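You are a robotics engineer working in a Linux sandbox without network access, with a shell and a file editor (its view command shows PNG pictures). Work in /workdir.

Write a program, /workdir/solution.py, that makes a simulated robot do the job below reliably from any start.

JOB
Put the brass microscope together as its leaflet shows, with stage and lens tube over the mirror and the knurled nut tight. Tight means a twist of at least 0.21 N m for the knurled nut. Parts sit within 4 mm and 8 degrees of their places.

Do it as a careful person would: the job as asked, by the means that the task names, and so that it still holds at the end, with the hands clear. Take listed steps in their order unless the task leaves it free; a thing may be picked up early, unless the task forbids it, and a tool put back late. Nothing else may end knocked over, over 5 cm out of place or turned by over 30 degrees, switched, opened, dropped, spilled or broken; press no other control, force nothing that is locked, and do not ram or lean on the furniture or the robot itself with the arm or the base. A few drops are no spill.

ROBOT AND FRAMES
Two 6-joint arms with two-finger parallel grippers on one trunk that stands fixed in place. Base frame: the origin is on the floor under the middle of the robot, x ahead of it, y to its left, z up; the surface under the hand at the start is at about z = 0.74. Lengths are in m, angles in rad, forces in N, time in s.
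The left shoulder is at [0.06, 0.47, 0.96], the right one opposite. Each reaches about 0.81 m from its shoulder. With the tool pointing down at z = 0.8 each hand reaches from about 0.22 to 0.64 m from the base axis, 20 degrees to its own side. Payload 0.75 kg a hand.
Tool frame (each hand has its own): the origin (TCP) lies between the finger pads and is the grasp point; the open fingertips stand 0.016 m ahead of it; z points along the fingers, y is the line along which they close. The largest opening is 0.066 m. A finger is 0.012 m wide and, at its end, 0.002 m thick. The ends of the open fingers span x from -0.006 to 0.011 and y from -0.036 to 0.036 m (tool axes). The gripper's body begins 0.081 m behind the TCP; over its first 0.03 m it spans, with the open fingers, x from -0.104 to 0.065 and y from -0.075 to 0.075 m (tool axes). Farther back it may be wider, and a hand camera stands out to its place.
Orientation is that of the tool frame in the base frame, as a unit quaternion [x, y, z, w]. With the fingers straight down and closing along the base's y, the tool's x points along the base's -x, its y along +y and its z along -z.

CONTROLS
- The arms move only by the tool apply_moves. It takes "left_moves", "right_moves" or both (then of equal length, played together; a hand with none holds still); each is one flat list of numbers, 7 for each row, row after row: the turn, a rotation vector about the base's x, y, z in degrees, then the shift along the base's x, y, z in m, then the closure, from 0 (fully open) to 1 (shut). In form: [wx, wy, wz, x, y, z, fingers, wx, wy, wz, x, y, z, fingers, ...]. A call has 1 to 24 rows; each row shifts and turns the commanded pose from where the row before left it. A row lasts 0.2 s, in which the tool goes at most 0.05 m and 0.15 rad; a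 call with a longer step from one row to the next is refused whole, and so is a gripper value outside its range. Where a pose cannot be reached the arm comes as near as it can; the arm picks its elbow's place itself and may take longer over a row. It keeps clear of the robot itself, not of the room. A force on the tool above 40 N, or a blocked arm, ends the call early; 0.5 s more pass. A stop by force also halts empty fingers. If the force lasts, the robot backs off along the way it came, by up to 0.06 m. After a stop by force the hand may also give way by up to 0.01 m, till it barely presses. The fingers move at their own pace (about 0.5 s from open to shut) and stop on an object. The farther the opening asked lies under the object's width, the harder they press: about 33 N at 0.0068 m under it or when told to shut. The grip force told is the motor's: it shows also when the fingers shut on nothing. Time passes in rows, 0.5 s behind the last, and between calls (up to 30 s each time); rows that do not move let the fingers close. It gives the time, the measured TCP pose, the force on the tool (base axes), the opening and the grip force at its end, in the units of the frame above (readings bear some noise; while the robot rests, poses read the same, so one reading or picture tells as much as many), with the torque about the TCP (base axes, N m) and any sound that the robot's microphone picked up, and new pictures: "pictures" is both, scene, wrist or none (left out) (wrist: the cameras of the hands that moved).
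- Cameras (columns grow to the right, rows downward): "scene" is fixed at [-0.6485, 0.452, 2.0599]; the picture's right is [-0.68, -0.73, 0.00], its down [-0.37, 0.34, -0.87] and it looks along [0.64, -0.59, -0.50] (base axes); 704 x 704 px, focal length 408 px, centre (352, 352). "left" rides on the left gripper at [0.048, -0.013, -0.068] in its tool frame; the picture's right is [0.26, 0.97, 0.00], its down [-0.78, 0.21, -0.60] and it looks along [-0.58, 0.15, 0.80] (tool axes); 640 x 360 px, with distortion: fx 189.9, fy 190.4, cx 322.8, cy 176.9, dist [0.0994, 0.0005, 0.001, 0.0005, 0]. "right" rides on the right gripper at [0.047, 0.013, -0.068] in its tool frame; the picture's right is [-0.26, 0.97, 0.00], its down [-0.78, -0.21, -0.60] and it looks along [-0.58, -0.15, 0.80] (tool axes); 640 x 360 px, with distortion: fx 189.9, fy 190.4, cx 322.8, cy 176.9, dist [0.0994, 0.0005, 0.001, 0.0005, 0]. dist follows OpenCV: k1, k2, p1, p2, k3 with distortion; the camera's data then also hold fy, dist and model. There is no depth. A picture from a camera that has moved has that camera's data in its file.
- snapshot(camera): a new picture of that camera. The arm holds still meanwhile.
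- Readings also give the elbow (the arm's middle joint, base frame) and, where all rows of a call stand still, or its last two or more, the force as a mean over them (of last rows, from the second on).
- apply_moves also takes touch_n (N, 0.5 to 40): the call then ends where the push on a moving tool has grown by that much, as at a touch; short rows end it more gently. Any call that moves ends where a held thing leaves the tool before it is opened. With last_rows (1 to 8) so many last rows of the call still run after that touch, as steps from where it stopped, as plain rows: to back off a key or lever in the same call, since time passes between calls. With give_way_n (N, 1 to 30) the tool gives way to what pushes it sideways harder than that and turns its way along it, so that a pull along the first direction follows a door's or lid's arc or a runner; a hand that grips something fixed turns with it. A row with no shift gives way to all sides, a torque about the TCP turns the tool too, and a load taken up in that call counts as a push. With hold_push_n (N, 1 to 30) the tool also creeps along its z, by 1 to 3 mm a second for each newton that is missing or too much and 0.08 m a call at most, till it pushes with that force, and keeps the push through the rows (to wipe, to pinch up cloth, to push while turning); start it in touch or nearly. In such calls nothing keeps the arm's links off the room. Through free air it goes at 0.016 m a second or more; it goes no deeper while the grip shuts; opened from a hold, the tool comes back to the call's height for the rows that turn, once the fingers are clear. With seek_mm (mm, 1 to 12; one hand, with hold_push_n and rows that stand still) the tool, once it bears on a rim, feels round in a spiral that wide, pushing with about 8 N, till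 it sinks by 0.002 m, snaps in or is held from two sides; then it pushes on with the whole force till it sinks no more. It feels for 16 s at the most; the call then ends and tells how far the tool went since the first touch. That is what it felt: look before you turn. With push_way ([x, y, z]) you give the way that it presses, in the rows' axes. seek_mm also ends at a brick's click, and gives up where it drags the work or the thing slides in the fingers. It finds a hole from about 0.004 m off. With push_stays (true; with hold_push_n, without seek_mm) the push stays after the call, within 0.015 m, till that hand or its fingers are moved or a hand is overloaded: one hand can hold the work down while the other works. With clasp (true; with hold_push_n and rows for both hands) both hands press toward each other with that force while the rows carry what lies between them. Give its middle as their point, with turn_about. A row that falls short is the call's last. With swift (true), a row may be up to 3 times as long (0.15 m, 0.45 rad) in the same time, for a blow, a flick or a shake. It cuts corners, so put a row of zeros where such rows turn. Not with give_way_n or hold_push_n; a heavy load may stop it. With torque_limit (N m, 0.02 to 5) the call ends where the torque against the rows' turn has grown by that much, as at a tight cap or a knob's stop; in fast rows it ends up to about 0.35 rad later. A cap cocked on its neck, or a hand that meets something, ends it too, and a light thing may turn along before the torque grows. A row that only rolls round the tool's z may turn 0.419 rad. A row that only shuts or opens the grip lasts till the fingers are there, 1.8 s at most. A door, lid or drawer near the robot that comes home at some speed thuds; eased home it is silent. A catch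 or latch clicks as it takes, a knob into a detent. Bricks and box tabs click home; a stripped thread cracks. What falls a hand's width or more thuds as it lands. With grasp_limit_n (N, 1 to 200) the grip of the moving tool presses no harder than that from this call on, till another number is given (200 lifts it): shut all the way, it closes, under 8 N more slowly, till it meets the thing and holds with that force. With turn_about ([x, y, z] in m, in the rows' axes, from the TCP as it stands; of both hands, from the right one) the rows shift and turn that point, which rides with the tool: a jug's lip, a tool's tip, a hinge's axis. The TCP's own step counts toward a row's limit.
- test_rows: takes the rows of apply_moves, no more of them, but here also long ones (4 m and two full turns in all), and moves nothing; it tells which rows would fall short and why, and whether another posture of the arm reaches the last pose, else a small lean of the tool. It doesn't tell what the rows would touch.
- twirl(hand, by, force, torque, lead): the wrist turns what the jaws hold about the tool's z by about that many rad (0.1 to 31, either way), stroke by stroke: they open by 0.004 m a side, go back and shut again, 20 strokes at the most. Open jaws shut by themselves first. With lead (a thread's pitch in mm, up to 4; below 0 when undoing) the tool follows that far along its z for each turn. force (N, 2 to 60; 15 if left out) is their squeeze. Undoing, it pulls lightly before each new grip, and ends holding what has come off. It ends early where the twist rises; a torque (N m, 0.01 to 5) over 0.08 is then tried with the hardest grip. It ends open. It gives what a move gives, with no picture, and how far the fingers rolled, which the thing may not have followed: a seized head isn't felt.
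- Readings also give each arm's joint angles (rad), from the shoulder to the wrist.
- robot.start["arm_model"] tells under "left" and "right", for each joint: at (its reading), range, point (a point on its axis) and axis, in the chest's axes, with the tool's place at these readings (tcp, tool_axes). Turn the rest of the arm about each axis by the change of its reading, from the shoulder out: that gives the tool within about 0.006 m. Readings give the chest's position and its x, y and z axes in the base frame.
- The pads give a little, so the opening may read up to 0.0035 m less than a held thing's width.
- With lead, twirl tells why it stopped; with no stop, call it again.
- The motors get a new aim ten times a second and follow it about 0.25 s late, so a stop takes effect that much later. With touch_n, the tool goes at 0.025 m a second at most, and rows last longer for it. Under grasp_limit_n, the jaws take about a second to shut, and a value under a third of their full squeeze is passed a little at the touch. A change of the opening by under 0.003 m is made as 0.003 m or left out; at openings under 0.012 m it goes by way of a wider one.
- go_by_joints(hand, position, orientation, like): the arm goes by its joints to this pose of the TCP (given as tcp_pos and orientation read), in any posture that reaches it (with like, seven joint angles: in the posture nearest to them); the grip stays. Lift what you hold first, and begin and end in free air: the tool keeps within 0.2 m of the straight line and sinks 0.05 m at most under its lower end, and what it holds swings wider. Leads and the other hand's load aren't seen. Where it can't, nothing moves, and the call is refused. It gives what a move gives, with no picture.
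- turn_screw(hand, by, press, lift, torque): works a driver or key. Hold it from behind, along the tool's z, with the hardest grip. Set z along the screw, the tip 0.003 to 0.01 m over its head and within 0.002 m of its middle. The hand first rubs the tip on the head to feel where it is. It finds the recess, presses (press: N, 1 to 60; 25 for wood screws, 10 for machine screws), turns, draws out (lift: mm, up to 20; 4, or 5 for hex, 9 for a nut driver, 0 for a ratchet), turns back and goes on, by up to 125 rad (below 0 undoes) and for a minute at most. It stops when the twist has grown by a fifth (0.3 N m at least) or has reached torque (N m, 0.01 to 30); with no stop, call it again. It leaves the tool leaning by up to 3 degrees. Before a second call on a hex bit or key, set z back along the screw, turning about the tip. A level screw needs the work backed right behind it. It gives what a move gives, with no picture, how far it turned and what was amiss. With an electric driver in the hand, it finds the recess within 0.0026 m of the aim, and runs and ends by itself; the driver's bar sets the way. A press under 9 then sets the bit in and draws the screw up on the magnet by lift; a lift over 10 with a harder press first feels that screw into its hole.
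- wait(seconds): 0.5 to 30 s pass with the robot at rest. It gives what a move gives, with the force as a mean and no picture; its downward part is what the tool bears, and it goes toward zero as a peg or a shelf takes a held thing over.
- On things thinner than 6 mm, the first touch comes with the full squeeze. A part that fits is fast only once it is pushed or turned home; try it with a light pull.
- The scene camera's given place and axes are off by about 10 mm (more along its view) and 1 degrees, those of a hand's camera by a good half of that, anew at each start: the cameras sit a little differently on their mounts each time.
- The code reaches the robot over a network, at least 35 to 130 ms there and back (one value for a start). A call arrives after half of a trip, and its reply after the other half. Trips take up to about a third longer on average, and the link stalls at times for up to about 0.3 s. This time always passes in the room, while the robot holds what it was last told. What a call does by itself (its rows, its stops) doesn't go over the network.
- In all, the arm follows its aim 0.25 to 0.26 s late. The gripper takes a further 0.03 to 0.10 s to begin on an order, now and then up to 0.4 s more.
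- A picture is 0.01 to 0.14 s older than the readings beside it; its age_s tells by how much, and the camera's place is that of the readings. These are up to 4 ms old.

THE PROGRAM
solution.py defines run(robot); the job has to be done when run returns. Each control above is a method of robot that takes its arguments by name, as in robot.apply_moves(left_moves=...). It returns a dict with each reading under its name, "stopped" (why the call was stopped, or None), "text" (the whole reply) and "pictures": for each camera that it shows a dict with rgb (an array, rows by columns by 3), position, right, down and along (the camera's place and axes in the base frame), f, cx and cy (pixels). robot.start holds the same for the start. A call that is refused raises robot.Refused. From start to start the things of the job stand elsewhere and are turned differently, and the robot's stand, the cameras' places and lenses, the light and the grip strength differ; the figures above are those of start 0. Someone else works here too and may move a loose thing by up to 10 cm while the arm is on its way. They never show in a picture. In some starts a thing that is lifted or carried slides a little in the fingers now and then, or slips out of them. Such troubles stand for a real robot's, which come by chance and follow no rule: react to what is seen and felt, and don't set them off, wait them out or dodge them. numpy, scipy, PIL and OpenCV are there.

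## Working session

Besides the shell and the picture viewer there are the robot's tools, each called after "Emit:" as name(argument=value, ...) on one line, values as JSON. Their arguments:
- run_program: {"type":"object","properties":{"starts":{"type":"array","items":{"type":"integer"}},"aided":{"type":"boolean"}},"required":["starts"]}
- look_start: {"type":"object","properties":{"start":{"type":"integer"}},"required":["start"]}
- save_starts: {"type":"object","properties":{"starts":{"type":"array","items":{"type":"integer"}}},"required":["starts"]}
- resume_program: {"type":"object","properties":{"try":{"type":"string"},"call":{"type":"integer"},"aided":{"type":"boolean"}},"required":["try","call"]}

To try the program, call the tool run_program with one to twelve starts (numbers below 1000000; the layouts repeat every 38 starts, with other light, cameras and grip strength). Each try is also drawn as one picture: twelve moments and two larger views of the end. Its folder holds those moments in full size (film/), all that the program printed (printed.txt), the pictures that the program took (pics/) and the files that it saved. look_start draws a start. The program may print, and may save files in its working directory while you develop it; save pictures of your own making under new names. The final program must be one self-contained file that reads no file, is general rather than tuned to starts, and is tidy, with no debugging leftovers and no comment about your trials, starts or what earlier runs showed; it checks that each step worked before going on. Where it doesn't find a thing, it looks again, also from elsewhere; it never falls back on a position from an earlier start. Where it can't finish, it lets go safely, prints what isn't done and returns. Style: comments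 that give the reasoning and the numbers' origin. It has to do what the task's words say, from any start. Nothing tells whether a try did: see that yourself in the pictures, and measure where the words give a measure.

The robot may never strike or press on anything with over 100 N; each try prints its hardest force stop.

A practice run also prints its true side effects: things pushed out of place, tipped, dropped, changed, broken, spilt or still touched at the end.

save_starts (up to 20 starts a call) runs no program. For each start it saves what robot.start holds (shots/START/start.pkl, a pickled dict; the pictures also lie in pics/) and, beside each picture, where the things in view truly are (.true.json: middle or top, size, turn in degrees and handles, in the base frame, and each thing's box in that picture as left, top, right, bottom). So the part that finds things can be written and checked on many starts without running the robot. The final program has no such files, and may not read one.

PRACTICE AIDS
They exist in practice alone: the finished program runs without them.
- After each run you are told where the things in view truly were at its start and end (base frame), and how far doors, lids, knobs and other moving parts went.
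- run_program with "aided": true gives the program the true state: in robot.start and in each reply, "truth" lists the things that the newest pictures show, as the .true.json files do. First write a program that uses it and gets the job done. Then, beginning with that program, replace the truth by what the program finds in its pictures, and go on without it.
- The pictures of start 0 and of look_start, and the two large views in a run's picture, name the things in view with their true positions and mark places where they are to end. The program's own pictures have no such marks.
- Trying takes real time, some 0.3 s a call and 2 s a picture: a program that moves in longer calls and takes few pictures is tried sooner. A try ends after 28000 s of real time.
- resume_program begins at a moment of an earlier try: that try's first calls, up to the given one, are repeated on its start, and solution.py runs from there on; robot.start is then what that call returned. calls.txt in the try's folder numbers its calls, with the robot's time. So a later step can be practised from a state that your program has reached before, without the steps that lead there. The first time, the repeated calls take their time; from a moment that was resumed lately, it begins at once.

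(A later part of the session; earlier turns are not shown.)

```bash
cd /workdir; cat src/k_job.py; cat dev/rec.py dev/main.py dev/drop_test.py dev/rep.sh
```

```text
# ------------------------------------------------------------------ the job
GRIP_FORCE = 30  # N
PACE = 4 * MM  # a step on the way into a hole
# N m beyond the wrist's friction. The job asks for 0.21, and the readings waver by about 0.06.
TWIST = 0.32
PITCH = 1.25 * MM
STROKE = 240 * DEG  # the knurl has twelve flats, so each stroke meets them as the last one left them
OVER_NUT = 19 * MM  # this much above their grip, the fingertips are 1 cm clear of the nut
DRAG = 11  # N, the foot's friction on the table
ANY_TURN = np.inf
# The fingertips round either upright of the mirror's yoke, in the foot's frame. At this lean the
# fingers pass 5 mm under the stage and over the foot, and the camera stays 1 cm above the table.
YOKE_GRIPS = [pose(aimed(60 * DEG, side * np.pi / 2), np.array([OPTICAL_AXIS, side * 15, 25.5]) * MM) @ shift(*-FINGERTIP)
              for side in (1, -1)]


class Job(Sight):
    def __init__(self, robot):
        super().__init__(robot)
        self.foot_placed = self.tight = False
        self.moves = collections.Counter()
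        self.twists = []  # what the nut has held against in each stroke

    def fetch(self, move):
        hand, name, hold, belief = move.hand, move.name, move.grip.hold, self.belief
        tool = move.start.place @ move.grip.tool
        grip = inv(belief.place(name)) @ tool
        self.go(hand, raised(tool, self.scene().lift_for(name)), hold.opening)
        for height, tolerance in ((15 * MM, 2.5 * MM), (0, 1.2 * MM)):
            self.look(hand, name)
            if norm((belief.place(name) @ grip - tool)[:3, 3]) > 12 * MM:
                raise Trouble(f"the {name} has been moved")
            off = hand.steer(raised(belief.place(name) @ grip, height), tolerance)
        if norm(off[:2]) > 4 * MM or off[2] > 5.5 * MM:
            raise Trouble(f"the fingers didn't get round the {name}", name)
        if hold.pinch[2] < 6 * MM:
            # A plate is thinner than the hand's height is sure.
            hand.sink(belief.place(name) @ grip)
        elif off[2] > 1.5 * MM:
            # The fingertips may stand on the table, and would stick there.
            hand.relax()
        hand.shut(GRIP_FORCE)
        if not min(each.width for each in PARTS[name].holds) - 5 * MM < hand.gap < hold.width + 4 * MM:
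            hand.set_gap(hold.opening)
            raise Trouble(f"the fingers missed the {name}", name)
        hand.holds, hand.hold = name, hold
        belief.hang(name, hand.side)
        # The pads bring the part to their middle and square it up.
        belief.loosen(name, in_pads(belief.local[name], (2, 0.7, 8 if hold.risk else 2), (0.5, 2, 0.5)))
        self.look(hand)

    def lift(self, hand):
        if hand.low:
            hand.rise(self.scene().lift_for(hand.holds))
            self.look(hand)

    def release(self, hand, onto):
        name, belief = hand.holds, self.belief
        hand.holds = None
        if onto is None:
            self.stand(name, belief.place(name))
        else:
            belief.hang(name, onto)
            belief.loosen(name, spread(1.5 * DEG, 1 * MM))
        hand.set_gap(hand.hold.opening)
        hand.rise(self.scene().lift_for(name) if name == "foot" else HOVER)
        self.look(hand, name)

    def slide(self, hand, goal):
        """Drag the foot over the table bit by bit, as long as the post stays between the pads."""
        belief, force, lead = self.belief, DRAG, hand.lead
        for _ in range(12):
            before = belief.place("foot")
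            hand.drag(goal @ inv(belief.local["foot"]), force, lead)
            belief.loosen("foot", in_pads(belief.local["foot"], (1, 1, 2), (2, 0.3, 2)))
            belief.know(None, "foot", belief.place("foot") @ shift(z=TABLE - belief.place("foot")[2, 3]), ANY_TURN, (np.inf, np.inf, MM))
            self.look(hand)
            left, gone = (norm((belief.place("foot") - place)[:2, 3]) for place in (goal, before))
            crept = norm(apply(inv(belief.local["foot"]), FINGERTIP - (0, 0, PARTS["foot"].holds[0].depth))[:2])
            print('   drag', len(self.robot.log), f'left {left*1000:.1f} gone {gone*1000:.1f} crept {crept*1000:.1f} force {force}', self.robot.true('foot')) #DBG
            if left < 16 * MM or crept > 4.5 * MM:
                break
            if gone < 10 * MM:
                force = min(force + 3, 2 * DRAG)
        hand.relax()
        self.release(hand, None)

    def set_down(self, hand, place):
        name, belief = hand.holds, self.belief
        self.lift(hand)
        self.go(hand, raised(place, 30 * MM) @ inv(belief.local[name]))
        self.look(hand)
        tool = place @ inv(belief.local[name])
        hand.steer(raised(tool, 5 * MM), 2.5 * MM)
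        hand.sink(tool, tool[2, 3] + 4 * MM)
        self.release(hand, None)

    def insert(self, hand, base, seat):
        """Let the held part down into its seat, a pose in the base's frame."""
        name, belief = hand.holds, self.belief
        part, holder = PARTS[name], "block" if base == "block" else "foot"

        def off():
            return change_from(belief.place(base) @ seat, belief.place(name))[3:]

        def tool(height, aim=(0, 0, 0)):
            return belief.place(base) @ seat @ pose(rot(z=aim[2]), (*aim[:2], height)) @ inv(belief.local[name])

        if norm(off()[:2]) < 3 * MM and off()[2] < part.snug - 3 * MM:
            hand.steer(tool(off()[2]), point=belief.local[name][:3, 3])
        else:
            self.lift(hand)
            self.go(hand, tool(part.travel + ABOVE_ENTRY))
            self.look(hand, holder)
            if norm(hand.steer(tool(part.travel + 21 * MM), 2.5 * MM, belief.local[name][:3, 3])) > 12 * MM:
                raise Trouble(f"the {name} didn't get over its place")
            # A joint's friction turns with its way, so the hand runs true only after a few equal steps.
            for level in (14 * MM, 6 * MM):
                for _ in range(8):
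                    if off()[2] > part.travel + level:
                        hand.step(tool(off()[2]), tool(off()[2] - PACE))
                        print('     pre', len(self.robot.log), off() * 1000 - (0, 0, part.travel * 1000), hand.lag * 1000) #DBG
                if level > 10 * MM:
                    self.look(hand, holder)
        aim = last = np.zeros(3)
        stalls, push, grip = 0, PACE, belief.local[name]
        for _ in range(90):
            height = off()[2]
            if norm(off()[:2]) > 9 * MM or height < -THREAD - 2 * MM:
                raise Trouble(f"the {name} has missed its place")
            hand.step(tool(height, last), tool(height, aim), push=push)
            sunk, inside, last = height - off()[2], off()[2] < part.snug - 3 * MM, aim
            print('     ', len(self.robot.log), stalls, off() * 1000, aim * 1000, 'push %.1f' % (push * 1000)) #DBG
            # Some 3 N on a rim, and 6 N in the hole.
            push = np.clip(push + 0.6 * (PACE * (1 + 0.5 * inside) - sunk), 2 * MM, (20 if inside else 10) * MM)
            if sunk > 0.8 * MM:
                if inside:
                    belief.know(base, name, seat @ shift(z=off()[2]), ANY_TURN, (0.5 * MM, 0.5 * MM, np.inf))
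                    aim = last = np.zeros(3)
                    stalls = 0
                continue
            if height < 3 * MM and push > 7 * MM:
                break
            if stalls % 10 == 2:
                if abs(height - part.snug) < 2.5 * MM:
                    belief.know(base, name, seat @ shift(z=part.snug), ANY_TURN, (np.inf, np.inf, 0.5 * MM))
                self.look(hand)
                if not inside and np.arccos(min(1, grip[:3, 2] @ belief.local[name][:3, 2])) > 5 * DEG:
                    raise Trouble(f"the {name} has tipped between the pads")
            # It stands on a rim: rub to and fro over the hole's likely place, ever wider, and rock a square hole.
            reach = 0.45 * MM * np.sqrt(stalls)
            aim = np.array([reach * np.cos(2.4 * stalls), reach * np.sin(2.4 * stalls), 0 if part.round else 2 * DEG * np.sin(1.3 * stalls)])
            stalls += 1
            if stalls > 35:
                break
        if off()[2] > 3 * MM:
            raise Trouble(f"the {name} didn't go in")
        hand.relax()
        self.release(hand, holder)

    def carry_out(self, move):
        hand, name, belief = move.hand, move.name, self.belief
        # A round part was planned for as if it stood turned towards the hand.
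        end = move.end.place @ inv(move.start.place) @ belief.place(name)
        base = {"seat": PARTS[name].base, "block": "block", "table": None}[move.onto]
        seat = inv(belief.place(base)) @ end
        if move.onto == "seat":
            seat = shift(*(PARTS[name].seat - PARTS[base].seat)[:3, 3]) @ about(2, heading(seat))
        if not hand.holds:
            self.fetch(move)
        if name == "foot":
            self.slide(hand, end)
        elif base is None:
            self.set_down(hand, end)
        else:
            self.insert(hand, base, seat)

    def thread_left(self):
        return self.belief.between("foot", "nut")[0][2, 3] - PARTS["nut"].seat[2, 3] + THREAD

    def over_nut(self, hand, roll):
        """The tool with the pads' middle on the screw, and its last joint `roll` clockwise from the middle of its range."""
        tool = self.belief.place("foot") @ shift(z=self.belief.between("foot", "nut")[0][2, 3]) @ TURNING_GRIP.tool
        return tool @ about(2, roll - hand.roll_angle(hand.joints_for(tool))) @ shift(-PAD_MIDDLE)

    def take_nut(self, hand):
        """Turn back above the nut, where the hand's drift does no harm, and come down on it; returns the wrist's friction."""
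        hand.roll(-STROKE / 2 - 0.15 - hand.roll_angle(hand.joints))
        friction = np.median([hand.wind(0.03) for _ in range(5)])
        self.look(hand, "nut")
        if norm((self.over_nut(hand, -STROKE / 2) - hand.place)[:2, 3]) > 12 * MM:
            raise Trouble("the foot has been moved")
        hand.steer(raised(self.over_nut(hand, -STROKE / 2), 9 * MM), 1.5 * MM)
        self.look(hand)
        off = hand.steer(self.over_nut(hand, -STROKE / 2))
        print('   round nut', len(self.robot.log), off * 1000, 'left %.1f' % (self.thread_left() * 1000), 'friction %.2f' % friction, self.robot.true('nut'), self.robot.true('foot')) #DBG
        if norm(off[:2]) > 3 * MM or not -4 * MM < off[2] < 5.5 * MM:
            raise Trouble("the fingers didn't get round the nut")
        return friction

    def stroke(self, hand):
        """One stroke with the hardest grip; returns the greatest twist that the nut held against.

        Once the nut bears, the twist grows by about 0.015 N m a degree, and from about 0.45 N m
        on the foot turns along. So the last millimetre of the thread goes in small steps."""
        belief, friction = self.belief, self.take_nut(hand)
        lead, start = hand.lead, hand.roll_angle(hand.joints)
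        hand.shut(200)
        # The pads give by up to 3.5 mm.
        if not -4.5 * MM < hand.gap - TURNING_GRIP.hold.width < 4 * MM:
            raise Trouble("the fingers missed the nut", "nut")
        gap, axis, left, twists = hand.gap, apply(hand.place, (PAD_MIDDLE, 0, 0)), self.thread_left(), [0.0, 0.0]
        while hand.roll_angle(hand.command_joints) < STROKE / 2 - 0.01 and np.mean(twists[-2:]) < TWIST and len(twists) < 120:
            step = 0.035 if max(twists[-2:]) > 0.12 else 0.1 if left < 1.7 * MM else STROKE / 6
            twists.append(hand.wind(min(step, STROKE / 2 - hand.roll_angle(hand.command_joints))) - friction)
            drift = apply(hand.place, (PAD_MIDDLE, 0, 0)) - axis
            # From the knurl's corners to its flats the opening shrinks by 1 mm; any more, and the nut is leaving the pads.
            if hand.halted or hand.gap < gap - 1.6 * MM or norm(drift[:2]) > 5 * MM:
                break
        print('      stroke', len(self.robot.log), 'turned %.0f' % ((hand.roll_angle(hand.joints) - start) / DEG), np.array(twists[2:][-12:]), 'gap %.1f>%.1f' % (gap * 1000, hand.gap * 1000), 'drift', drift * 1000, self.robot.true('nut'), self.robot.true('foot')) #DBG
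        # With the lead that it had before, the hand stays put when it lets go.
        hand.play(straight(hand.command, moved(hand.reading, lead))[1:])
        hand.set_gap(TURNING_GRIP.hold.opening)
        hand.rise(OVER_NUT)
        down = np.clip(PITCH * (hand.roll_angle(hand.joints) - start) / (2 * np.pi), 0, max(0, left))
        belief.local["nut"] = belief.local["nut"] @ shift(z=-down)
        belief.loosen("nut", spread(0.3 * DEG, np.array([0.2, 0.2, 0.3]) * MM))
        belief.loosen("foot", on_level(belief.place("foot"), 1 * DEG, 1 * MM, 0, 0))
        return np.convolve(twists, (0.5, 0.5)).max()

    def tighten(self):
        belief, scene = self.belief, self.scene()
        hand = max(self.hands.values(), key=lambda hand: scene.turning_room(hand, belief.place("foot")))
        self.go(hand, raised(self.over_nut(hand, 0), HOVER), TURNING_GRIP.hold.opening)
        self.look(hand, "nut")
        hand.steer(raised(self.over_nut(hand, 0), OVER_NUT), 2 * MM)
        # The thread takes nine full strokes.
        for _ in range(20):
            self.twists.append(self.stroke(hand))
            # A weak grip may slip a little short of the aim; that will do if it shows again and again.
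            self.tight = self.twists[-1] >= TWIST or sum(twist > 0.8 * TWIST for twist in self.twists) > 2
            if self.tight:
                break
        hand.rise(HOVER - OVER_NUT)
        self.look(hand, "nut")
        self.tight = self.tight and self.thread_left() < 2 * MM
        if not self.tight:
            raise Trouble("the nut doesn't get tight")

    def mirror_turn(self, hand):
        self.belief.loosen("mirror", spread(np.array([0.5, 0.5, 12]) * DEG, 0.3 * MM))
        self.look(hand, "mirror")
        return heading(self.belief.between("foot", "mirror")[0])

    def square_mirror(self):
        """A jolt can turn the mirror on its peg. See that from the side, and pinch its yoke back into line."""
        belief, scene, back = self.belief, self.scene(), shift(z=-50 * MM)
        choices = [(scene.strain(hand, belief.place("foot") @ grip @ back, HOVER), hand, grip)
                   for hand in self.hands.values() for grip in YOKE_GRIPS
                   if all(scene.but(mirror=shift(z=-1)).clearance(hand, hand.joints_for(tool), 36 * MM) > 2 * MM
                          for tool in straight(belief.place("foot") @ grip, belief.place("foot") @ grip @ back))]
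        cost, hand, grip = min(choices, key=lambda choice: choice[0], default=(np.inf, None, None))
        if cost == np.inf:
            return
        self.go(hand, raised(belief.place("foot") @ grip @ back, 5 * MM), 36 * MM)
        self.look(hand, "foot")
        hand.steer(belief.place("foot") @ grip @ back, 3 * MM)
        for attempt in range(5):
            turn = self.mirror_turn(hand)
            print('   mirror turn', len(self.robot.log), hand.side, '%.1f' % (turn / DEG), self.robot.true('mirror'), self.robot.true('foot')) #DBG
            if abs(turn) < 3.5 * DEG:
                return
            # The upright is 11.4 mm wide and stands 18.3 mm from the peg. What a pinch leaves is the hand's own error.
            aside = -18.3 * MM * np.sin(turn) * np.sign(grip[1, 3])
            grip, opening = shift(-0.6 * aside * (attempt > 0)) @ grip, 23 * MM + 2 * abs(aside)
            try:
                hand.set_gap(opening)
                hand.steer(belief.place("foot") @ grip @ shift(z=-20 * MM), 2 * MM, stride=6 * MM)
                self.look(hand)
                if norm(hand.steer(belief.place("foot") @ grip, 1.5 * MM, FINGERTIP, 5 * MM)) < 5 * MM:
                    hand.shut(8)
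                    hand.steer(raised(belief.place("foot") @ grip, (hand.place - belief.place("foot") @ grip)[2, 3]), 0.6 * MM, FINGERTIP)
            finally:
                hand.set_gap(opening)
                hand.steer(belief.place("foot") @ grip @ back, 3 * MM, stride=6 * MM)
        if abs(self.mirror_turn(hand)) > 7 * DEG:
            raise Trouble("the mirror stays turned")

    def undone(self):
        scene = self.scene()
        return [name for name in ORDER if not scene.seated(name)]

    def inspect(self):
        """Look at the finished microscope afresh from several sides; tells whether all is in place."""
        belief = self.belief
        hand = min(self.hands.values(), key=lambda hand: norm(hand.arm.shoulder - belief.place("foot")[:3, 3]))
        for name in ORDER:
            belief.loosen(name, spread(1.5 * DEG, 1 * MM))
        self.tour(hand, apply(belief.place("foot"), (0.04, 0, 0)), 3)
        print('INSPECT', len(self.robot.log), *[f'{name[:3]} {change_from(self.scene().seat_of(name), belief.place(name)) * U}\n' for name in ORDER], dict(self.misses)) #DBG
        self.mind_misses(2)
        if self.undone():
            return False
        self.robot.tag = 'square' #DBG
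        self.square_mirror()
        return True

    def choose(self, due, scene):
        """The next move towards seating this part, or None."""
        for hand in self.hands.values():
            if hand.holds:
                return scene.plan(due) if hand.holds == due else scene.relay(hand.holds, list(scene.takes(hand.holds)))
        move = None
        # The foot can be slid only while its post is bare.
        if not self.foot_placed and self.moves["foot"] < 5 and due in ORDER[:2]:
            move = scene.plan_foot()
            self.foot_placed = move is None
        move = move or scene.plan(due)
        return move and scene.with_foresight(move, [name for name in ORDER if self.moves[name] < 3])

    def advance(self):
        """Do the next thing; False when nothing is left."""
        self.mind_misses(4)
        due = next(iter(self.undone()), None)
        if not self.tight and due in ("tube", "eyepiece", None) and not any(hand.holds for hand in self.hands.values()):
            self.robot.tag = 'tighten' #DBG
            self.tighten()
            return True
        if due is None:
            self.robot.tag = 'inspect' #DBG
            return not self.inspect()
        move = self.choose(due, self.scene()) or self.choose(due, self.scene().but(-5 * MM))
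        if move is None or self.moves[move.name] > 9:
            raise Hopeless(f"no hand can bring the {due} to its place")
        self.moves[move.name] += 1
        self.robot.tag = move.name #DBG
        print('MOVE', len(self.robot.log), move.hand.side, move.name, move.onto, f'lean {lean_of(move.end.place @ move.grip.tool) / DEG:.0f}', difference(move.start.place, move.end.place) * U) #DBG
        move.hand.tried.append((move.name, move.grip))
        self.carry_out(move)
        move.hand.tried.pop()
        self.confirmed.clear()
        print('  rests', change_from(self.scene().seat_of(move.name), self.belief.place(move.name)) * U if move.onto == 'seat' else difference(move.end.place, self.belief.place(move.name)) * U, self.robot.true(move.name)) #DBG
        return True

    def back_off(self, hand):
        """Take a hand up and away from what it was at."""
        if hand.holds == "foot":
            self.release(hand, None)
        elif hand.holds:
            self.lift(hand)
        elif hand.low:
            hand.set_gap(min(FULL_GAP, max(hand.gap + 8 * MM, 34 * MM)))
            hand.rise(HOVER)

    def recover(self, trouble):
        """Get clear, and find whatever is in doubt."""
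        belief = self.belief
        for name in trouble.names:
            # What a part sits on may have been moved with it.
            self.doubted |= {name, belief.parent[name]} & set(PARTS)
        for hand in self.hands.values():
            if hand.slipped:
                self.doubted.add(hand.holds)
                belief.hang(hand.holds, None)
                hand.holds = None
        if "foot" in self.doubted:
            self.foot_placed = False
        for hand in self.hands.values():
            self.back_off(hand)
            # A part that is still between the pads, but not as it was taken, is best taken anew.
            if hand.holds in self.doubted:
                self.let_go(hand)
        if self.doubted:
            self.find_again()

    def work(self):
        self.robot.tag = 'survey' #DBG
        self.survey()
        last = None
        for _ in range(20):
            try:
                if last:
                    self.robot.tag = 'recover' #DBG
                    self.recover(last)
                while self.advance():
                    pass
                return
            except Trouble as trouble:
                print('TROUBLE', len(self.robot.log), trouble, *[self.robot.true(name) for name in trouble.names]) #DBG
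                last = trouble
        raise last

    def let_go(self, hand):
        """Put down what the hand holds, on bare table if there is a way, and else just where it is."""
        try:
            self.back_off(hand)
            scene = self.scene()
            move = hand.holds and scene.relay(hand.holds, list(scene.takes(hand.holds)))
            if move:
                self.carry_out(move)
        except Trouble:
            pass
        if hand.holds:
            hand.holds = None
            hand.sink(hand.place, tries=40)
            self.back_off(hand)

    def finish(self):
        """Leave both hands empty and clear of the work."""
        for step in (self.let_go, self.park):
            for hand in self.hands.values():
                try:
                    step(hand)
                except Trouble as trouble:
                    print(f"While taking the hands away, {trouble}.")


def run(robot):
    job = Job(robot)
    try:
        job.work()
        print("The microscope is put together and its nut is tight.")
    except (Trouble, Hopeless) as trouble:
        undone = [f"the {name} isn't in place" for name in job.undone()] + ["the nut isn't tight"] * (not job.tight)
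        print(f"Stopped because {trouble}. Not done: {'; '.join(undone) or 'the last check'}.")
    finally:
        job.finish()


# ---- development only
import pickle, time
TN={'foot':'microscope foot','stage':'microscope stage','column':'brass column','arm':'microscope arm','nut':'knurled nut','tube':'lens tube','eyepiece':'black eyepiece','mirror':'swivel mirror','block':'optics block'}
np.set_printoptions(precision=2,suppress=True,linewidth=200)
U=np.array([57.3,57.3,57.3,1e3,1e3,1e3])
import builtins
def print(*a):
    with open('dbg.txt','a') as f: builtins.print(*a,file=f)
class Rec:
    def __init__(s,robot):
        s.robot=robot; s.start=robot.start; s.Refused=robot.Refused; s.log=[('start',{},robot.start,'')]; s.tag=''; s.T={}; s.note(robot.start); s.fits=[]; s.last=robot.start
    def true(s,n):
        t=s.T.get(TN[n]); return t and f"[{n} {t['centre']} {t['yaw']:.0f} t{t['tilt']}]"
    def note(s,r): s.T.update({t['name']:t for t in r.get('truth',[])})
    def __getattr__(s,name):
        def f(**kw):
            r=getattr(s.robot,name)(**kw); s.log.append((name,kw,r,s.tag)); s.note(r); s.last=r
            if r.get('sound'): print('   SOUND',len(s.log)-1,r['sound'])
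            if r.get('stopped') or any('reach' in k for k in r): print('   STOP',len(s.log)-1,name,r.get('stopped'),[r[k] for k in r if 'reach' in k])
            return r
        return f
    def save(s):
        pickle.dump(s.log,open('log.pkl','wb')); pickle.dump(s.fits,open('fits.pkl','wb'))
def true_pose(name,t):
    off={'foot':43.1,'stage':39.6,'arm':32.1}.get(name,0)*MM
    c=np.array(t['centre']); c[2]=0.74 if name!='mirror' and abs(t['foot_top_z'][0]-0.74)<0.0015 else t['foot_top_z'][0]
    return pose(rot(z=(t['yaw']-90)*DEG),c)@shift(-off)

def run(robot):
    import traceback
    R=Rec(robot); job=Job(R); R.states=[]
    fit0=job.fit
    def fit(view,name,*a):
        f=fit0(view,name,*a)
        if f.count>0: R.fits.append((len(R.log)-1,view.side,name,f.outline.pixels.astype(np.float32),f.hits.astype(np.float32),f.score,f.surprise,bool(a)))
        return f
    job.fit=fit
    reg0=job.register
    def register(view,*a):
        out=reg0(view,*a); b=job.belief
        R.states.append((len(R.log)-1,view.side,view.gap,{n:b.place(n) for n in b.parent},dict(b.parent),out,dict(R.T)))
        return out
    job.register=register
    t0=time.process_time()
    try:
        try: job.work(); print('DONE',len(R.log),'cpu',time.process_time()-t0); builtins.print('DONE',len(R.log))
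        except (Trouble,Hopeless) as e: print('GIVEUP',e,job.undone(),job.tight); builtins.print('GIVEUP',e)
        R.tag='finish'; job.finish()
    except Exception: print(traceback.format_exc()); builtins.print('CRASH')
    finally: R.save(); pickle.dump(R.states,open('states.pkl','wb'))

DROPS=('mirror','stage','column','arm'); TILT=(0,20); STOP='arm'; NONUT=True

def run(robot):
    import traceback
    R=Rec(robot); job=Job(R); R.states=[]
    fit0=job.fit
    def fit(view,name,*a):
        f=fit0(view,name,*a)
        if f.count>0: R.fits.append((len(R.log)-1,view.side,name,f.outline.pixels.astype(np.float32),f.hits.astype(np.float32),f.score,f.surprise,bool(a)))
        return f
    job.fit=fit
    reg0=job.register
    def register(view,*a):
        out=reg0(view,*a); b=job.belief
        R.states.append((len(R.log)-1,view.side,view.gap,{n:b.place(n) for n in b.parent},dict(b.parent),out,dict(R.T)))
        return out
    job.register=register
    lift0=job.lift; done=set(); rng=np.random.default_rng(int(abs(robot.start['left_tcp_pos'][0])*1e4)); wanted=DROPS
    def lift(hand):
        lift0(hand); n=hand.holds
        if n in wanted and n not in done:
            done.add(n); a=rng.uniform(0,7); t=rng.uniform(*TILT)*DEG
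            mid=apply(job.belief.place(n),PARTS[n].holds[0].pinch)
            hand.steer(shift(*mid)@pose(rot(t*np.cos(a),t*np.sin(a),0))@shift(*-mid)@hand.place,5*MM)
            print('DROP',len(R.log),n,'tilt %.0f'%(t/DEG)); hand.set_gap(FULL_GAP); hand.set_gap(0)
    job.lift=lift
    if STOP:
        adv0=job.advance
        def advance(): return not job.scene().seated(STOP) and adv0()
        job.advance=advance
    if NONUT: job.tight=True
    t0=time.process_time()
    try:
        try: job.work(); print('DONE',len(R.log),'cpu',time.process_time()-t0); builtins.print('DONE',len(R.log))
        except (Trouble,Hopeless) as e: print('GIVEUP',e,job.undone(),job.tight); builtins.print('GIVEUP',e)
        R.tag='finish'; job.finish()
    except Exception: print(traceback.format_exc()); builtins.print('CRASH')
    finally: R.save(); pickle.dump(R.states,open('states.pkl','wb'))
# short report of runs: rep.sh PREFIX
cd /workdir/runs; for d in $1*; do echo "== $d"; grep -E "^(MOVE|DROP|TROUBLE|DONE|GIVEUP|Traceback|[A-Za-z.]*Error)|SOUND|hard " $d/dbg.txt | awk '/^MOVE/{printf "%s:%s.%s>%s/%s ",$2,substr($3,1,1),substr($4,1,3),substr($5,1,1),$7; next}{print "\n  " substr($0,1,250)}'; done
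```

```bash
cd /workdir; cat dev/env2.py dev/offline.py dev/sub.py; sh dev/rep.sh 032; ls runs | tail -8; df -h . | tail -1
```

```text
import glob,pickle,json,sys,time,copy
for _f in sorted(glob.glob('/workdir/src/[a-z]_*.py'))+['/workdir/dev/rec.py']: exec(compile(open(_f).read(),_f,'exec'))
print=builtins.print
def load(run): return pickle.load(open(glob.glob(f'/workdir/runs/{run}*/log.pkl')[0],'rb'))
def shot(s): return pickle.load(open(f'/workdir/shots/{s}/start.pkl','rb'))
def tile(ims,cols,out):
    h=max(i.shape[0] for i in ims); w=max(i.shape[1] for i in ims); rows=(len(ims)+cols-1)//cols
    M=np.zeros((rows*h,cols*w,3),np.uint8)
    for k,i in enumerate(ims): M[k//cols*h:k//cols*h+i.shape[0],k%cols*w:k%cols*w+i.shape[1]]=i
    cv2.imwrite(out,M)
def measured(r,h):
    t=ARMS[h].tool(np.delete(r[h+'_joint angles'],2)); t[:3,3]=r[h+'_tcp_pos']; return t
def commands(L,h):
    """yields (i, entry, list of commanded joint rows, measured joints)"""
    C=measured(L[0][2],h)
    for i,e in enumerate(L):
        if h+'_tcp_pos' not in e[2]: continue
        rows=[]
        for row in np.reshape(e[1].get(h+'_moves',[]),(-1,7)):
            C=pose(rot(*row[:3]*DEG)@C[:3,:3],C[:3,3]+row[3:6]); rows.append(ARMS[h].joints(C))
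        M=measured(e[2],h)
        yield i,e,rows,ARMS[h].joints(M)
        if e[2].get('stopped'): C=M
# replay the survey of logged runs through the detection
exec(open('/workdir/dev/env2.py').read())
import os
VERB=os.environ.get('V'); say=builtins.print
print=say if VERB else (lambda *a:None)
class Fake:
    def __init__(s,start): s.start=start
def truth_all(L):
    T={}
    for e in L:
        for t in e[2].get('truth',[]): T.setdefault(t['name'],t)
    return T
def errors(job,T):
    P=job.places(); A={n:true_pose(n,T[TN[n]]) for n in P if TN[n] in T}; out=[]
    for n in A:
        c=shift({'foot':43.1,'stage':39.6,'arm':32.1}.get(n,0)*MM); d=difference(A[n]@c,P[n]@c)*U
        if n=='block': d[2]=abs(wrap(2*d[2]*DEG))/2/DEG
        out.append(f'{n[:3]} {d[3]:.0f},{d[4]:.0f}'+('' if PARTS[n].round else f',{d[2]:.0f}°'))
    return ' '.join(out)
def replay(run):
    L=load(run); job=Sight(Fake(L[0][2])); views=[]; ok=set(); t0=time.time(); tries=0
    for i,e in enumerate(L):
        if e[3] not in ('','survey') or len(views)>=16: break
        if i==0 or not e[2].get('pictures'): continue
        for h in job.hands.values(): h.read(e[2])
        for side,p in e[2]['pictures'].items():
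            h=job.hands[side]; v=View(p); v.side,v.joints,v.gap=side,h.joints,round(h.gap/MM)
            if side not in ok:
                tries+=1
                if not job.spot_foot(v): continue
                ok.add(side)
            else: job.register(v)
            views.append(v)
    t1=time.time(); job.review(views); colours=Colours(views,job.MIDDLE,0.44,0.07); t2=time.time()
    missing=job.search(views,colours,set(PARTS)-set(job.belief.things()),map_table(views,job.places())[0]); t3=time.time()
    job.review(views); job.table,job.clutter=map_table(views,job.places())
    say(run,'tries',tries,'views',len(views),'missing',missing,errors(job,truth_all(L[:60])),f'{t1-t0:.0f} {t2-t1:.0f} {t3-t2:.0f} {time.time()-t3:.0f}s',flush=True)
    pickle.dump((job.places(),seen_from_above(views,job.places())),open(f'/tmp/above_{run}.pkl','wb'))
    pickle.dump((job.places(),job.table,job.clutter),open(f'/tmp/scene_{run}.pkl','wb'))
    return job,views
def draw(P,table,clutter,tag):
    im=np.zeros((*CELLS,3),np.uint8); im[table]=(90,140,170); H=np.zeros(CELLS); np.maximum.at(H,cells_of(clutter),clutter[:,2]-TABLE); H=cv2.dilate(H,np.ones((2,2)))
    im[H>0]=cv2.applyColorMap(np.uint8(H/0.27*255),cv2.COLORMAP_JET)[H>0]
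    for n in P: im[cells_of(apply(P[n],PARTS[n].points))]=(255,255,255)
    im=np.ascontiguousarray(im[::-1,::-1]); cv2.putText(im,tag,(3,14),0,0.45,(0,255,255),1); return im
if __name__=='__main__':
    for run in sys.argv[1:]: replay(run)
def sub(f,a,b):
    f='/workdir/'+f; s=open(f).read(); assert s.count(a)==1,(f,a,s.count(a)); open(f,'w').write(s.replace(a,b))
def between(f,a,b,new):
    f='/workdir/'+f; s=open(f).read(); i=s.index(a); j=s.index(b,i) if b else len(s); open(f,'w').write(s[:i]+new+s[j:])
== 032_start22
42:l.foo>t/20 84:r.mir>s/20 
  DROP 110 mirror tilt 4

  TROUBLE 112 the mirror slipped out of the fingers [mirror [0.515, -0.097, 0.797] -67 t1]
131:r.mir>s/20 175:l.sta>s/0 
  TROUBLE 179 the stage isn't where it was [stage [0.473, 0.26, 0.749] -159 t0]
191:l.sta>s/0 
  TROUBLE 209 the stage slipped out of the fingers [stage [0.471, 0.26, 0.749] -160 t0]
228:l.sta>s/25 
  DROP 251 stage tilt 14

  TROUBLE 253 the stage slipped out of the fingers [stage [0.467, 0.258, 0.749] -158 t0]
271:l.sta>s/25 328:r.col>s/30 
  DROP 350 column tilt 9

  TROUBLE 352 the column slipped out of the fingers [column [0.391, -0.031, 0.752] 64 t90]
373:r.col>t/5 407:r.col>t/0 440:r.col>s/65 500:l.arm>s/0 
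  DROP 526 arm tilt 18

  TROUBLE 528 the arm slipped out of the fingers [arm [0.373, 0.211, 0.752] 134 t0]
547:l.arm>s/0 
  DONE 596 cpu 189.62339749699998
== 032_start23
43:l.foo>t/25 87:r.mir>s/20 
  DROP 107 mirror tilt 12

  TROUBLE 109 the mirror slipped out of the fingers [mirror [0.457, -0.076, 0.783] -68 t76]

  GIVEUP the mirror can't be found ['mirror', 'stage', 'column', 'arm', 'nut', 'tube', 'eyepiece'] True
== 032_start24
43:l.foo>t/40 91:r.mir>s/15 
  DROP 114 mirror tilt 2

  TROUBLE 116 the mirror slipped out of the fingers [mirror [0.168, -0.105, 0.058] -50 t67]

  GIVEUP the mirror can't be found ['mirror', 'stage', 'column', 'arm', 'nut', 'tube', 'eyepiece'] True
== 032_start25
45:r.foo>t/35 80:r.foo>t/5 112:r.mir>s/15 
  TROUBLE 114 the mirror isn't where it was [mirror [0.401, -0.247, 0.784] -38 t0]
128:r.mir>s/15 
  DROP 151 mirror tilt 8

  TROUBLE 153 the mirror slipped out of the fingers [mirror [0.301, -0.335, 0.749] -104 t76]

  GIVEUP the mirror can't be found ['mirror', 'stage', 'column', 'arm', 'nut', 'tube', 'eyepiece'] True
== 032_start26
42:l.foo>t/25 78:r.mir>s/40 
  DROP 98 mirror tilt 6

  TROUBLE 100 the mirror slipped out of the fingers [mirror [0.507, -0.062, 0.784] -91 t0]
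119:r.mir>b/20 161:l.mir>s/35 219:l.sta>s/0 
  DROP 242 stage tilt 15

  TROUBLE 244 the stage slipped out of the fingers [stage [0.463, 0.323, 0.749] -89 t0]
262:l.sta>s/0 333:l.col>s/30 
  DROP 351 column tilt 3

  TROUBLE 353 the column slipped out of the fingers [column [0.342, -0.152, 0.752] -86 t90]
375:r.col>t/15 412:l.col>s/75 478:l.arm>t/20 
  DROP 505 arm tilt 2

  TROUBLE 507 the arm slipped out of the fingers [arm [0.653, 0.299, 0.752] -65 t0]
526:l.arm>s/25 
  DONE 573 cpu 160.66209533399999
== 032_start27
44:r.foo>t/20 80:r.mir>s/15 
  DROP 100 mirror tilt 16

  TROUBLE 102 the mirror slipped out of the fingers [mirror [0.344, -0.221, 0.783] -97 t76]

  GIVEUP the mirror can't be found ['mirror', 'stage', 'column', 'arm', 'nut', 'tube', 'eyepiece'] True
030_start0
031_start0
032_start22
032_start23
032_start24
032_start25
032_start26
032_start27
/dev/vda        252G  8.0G   74G  10% /
```

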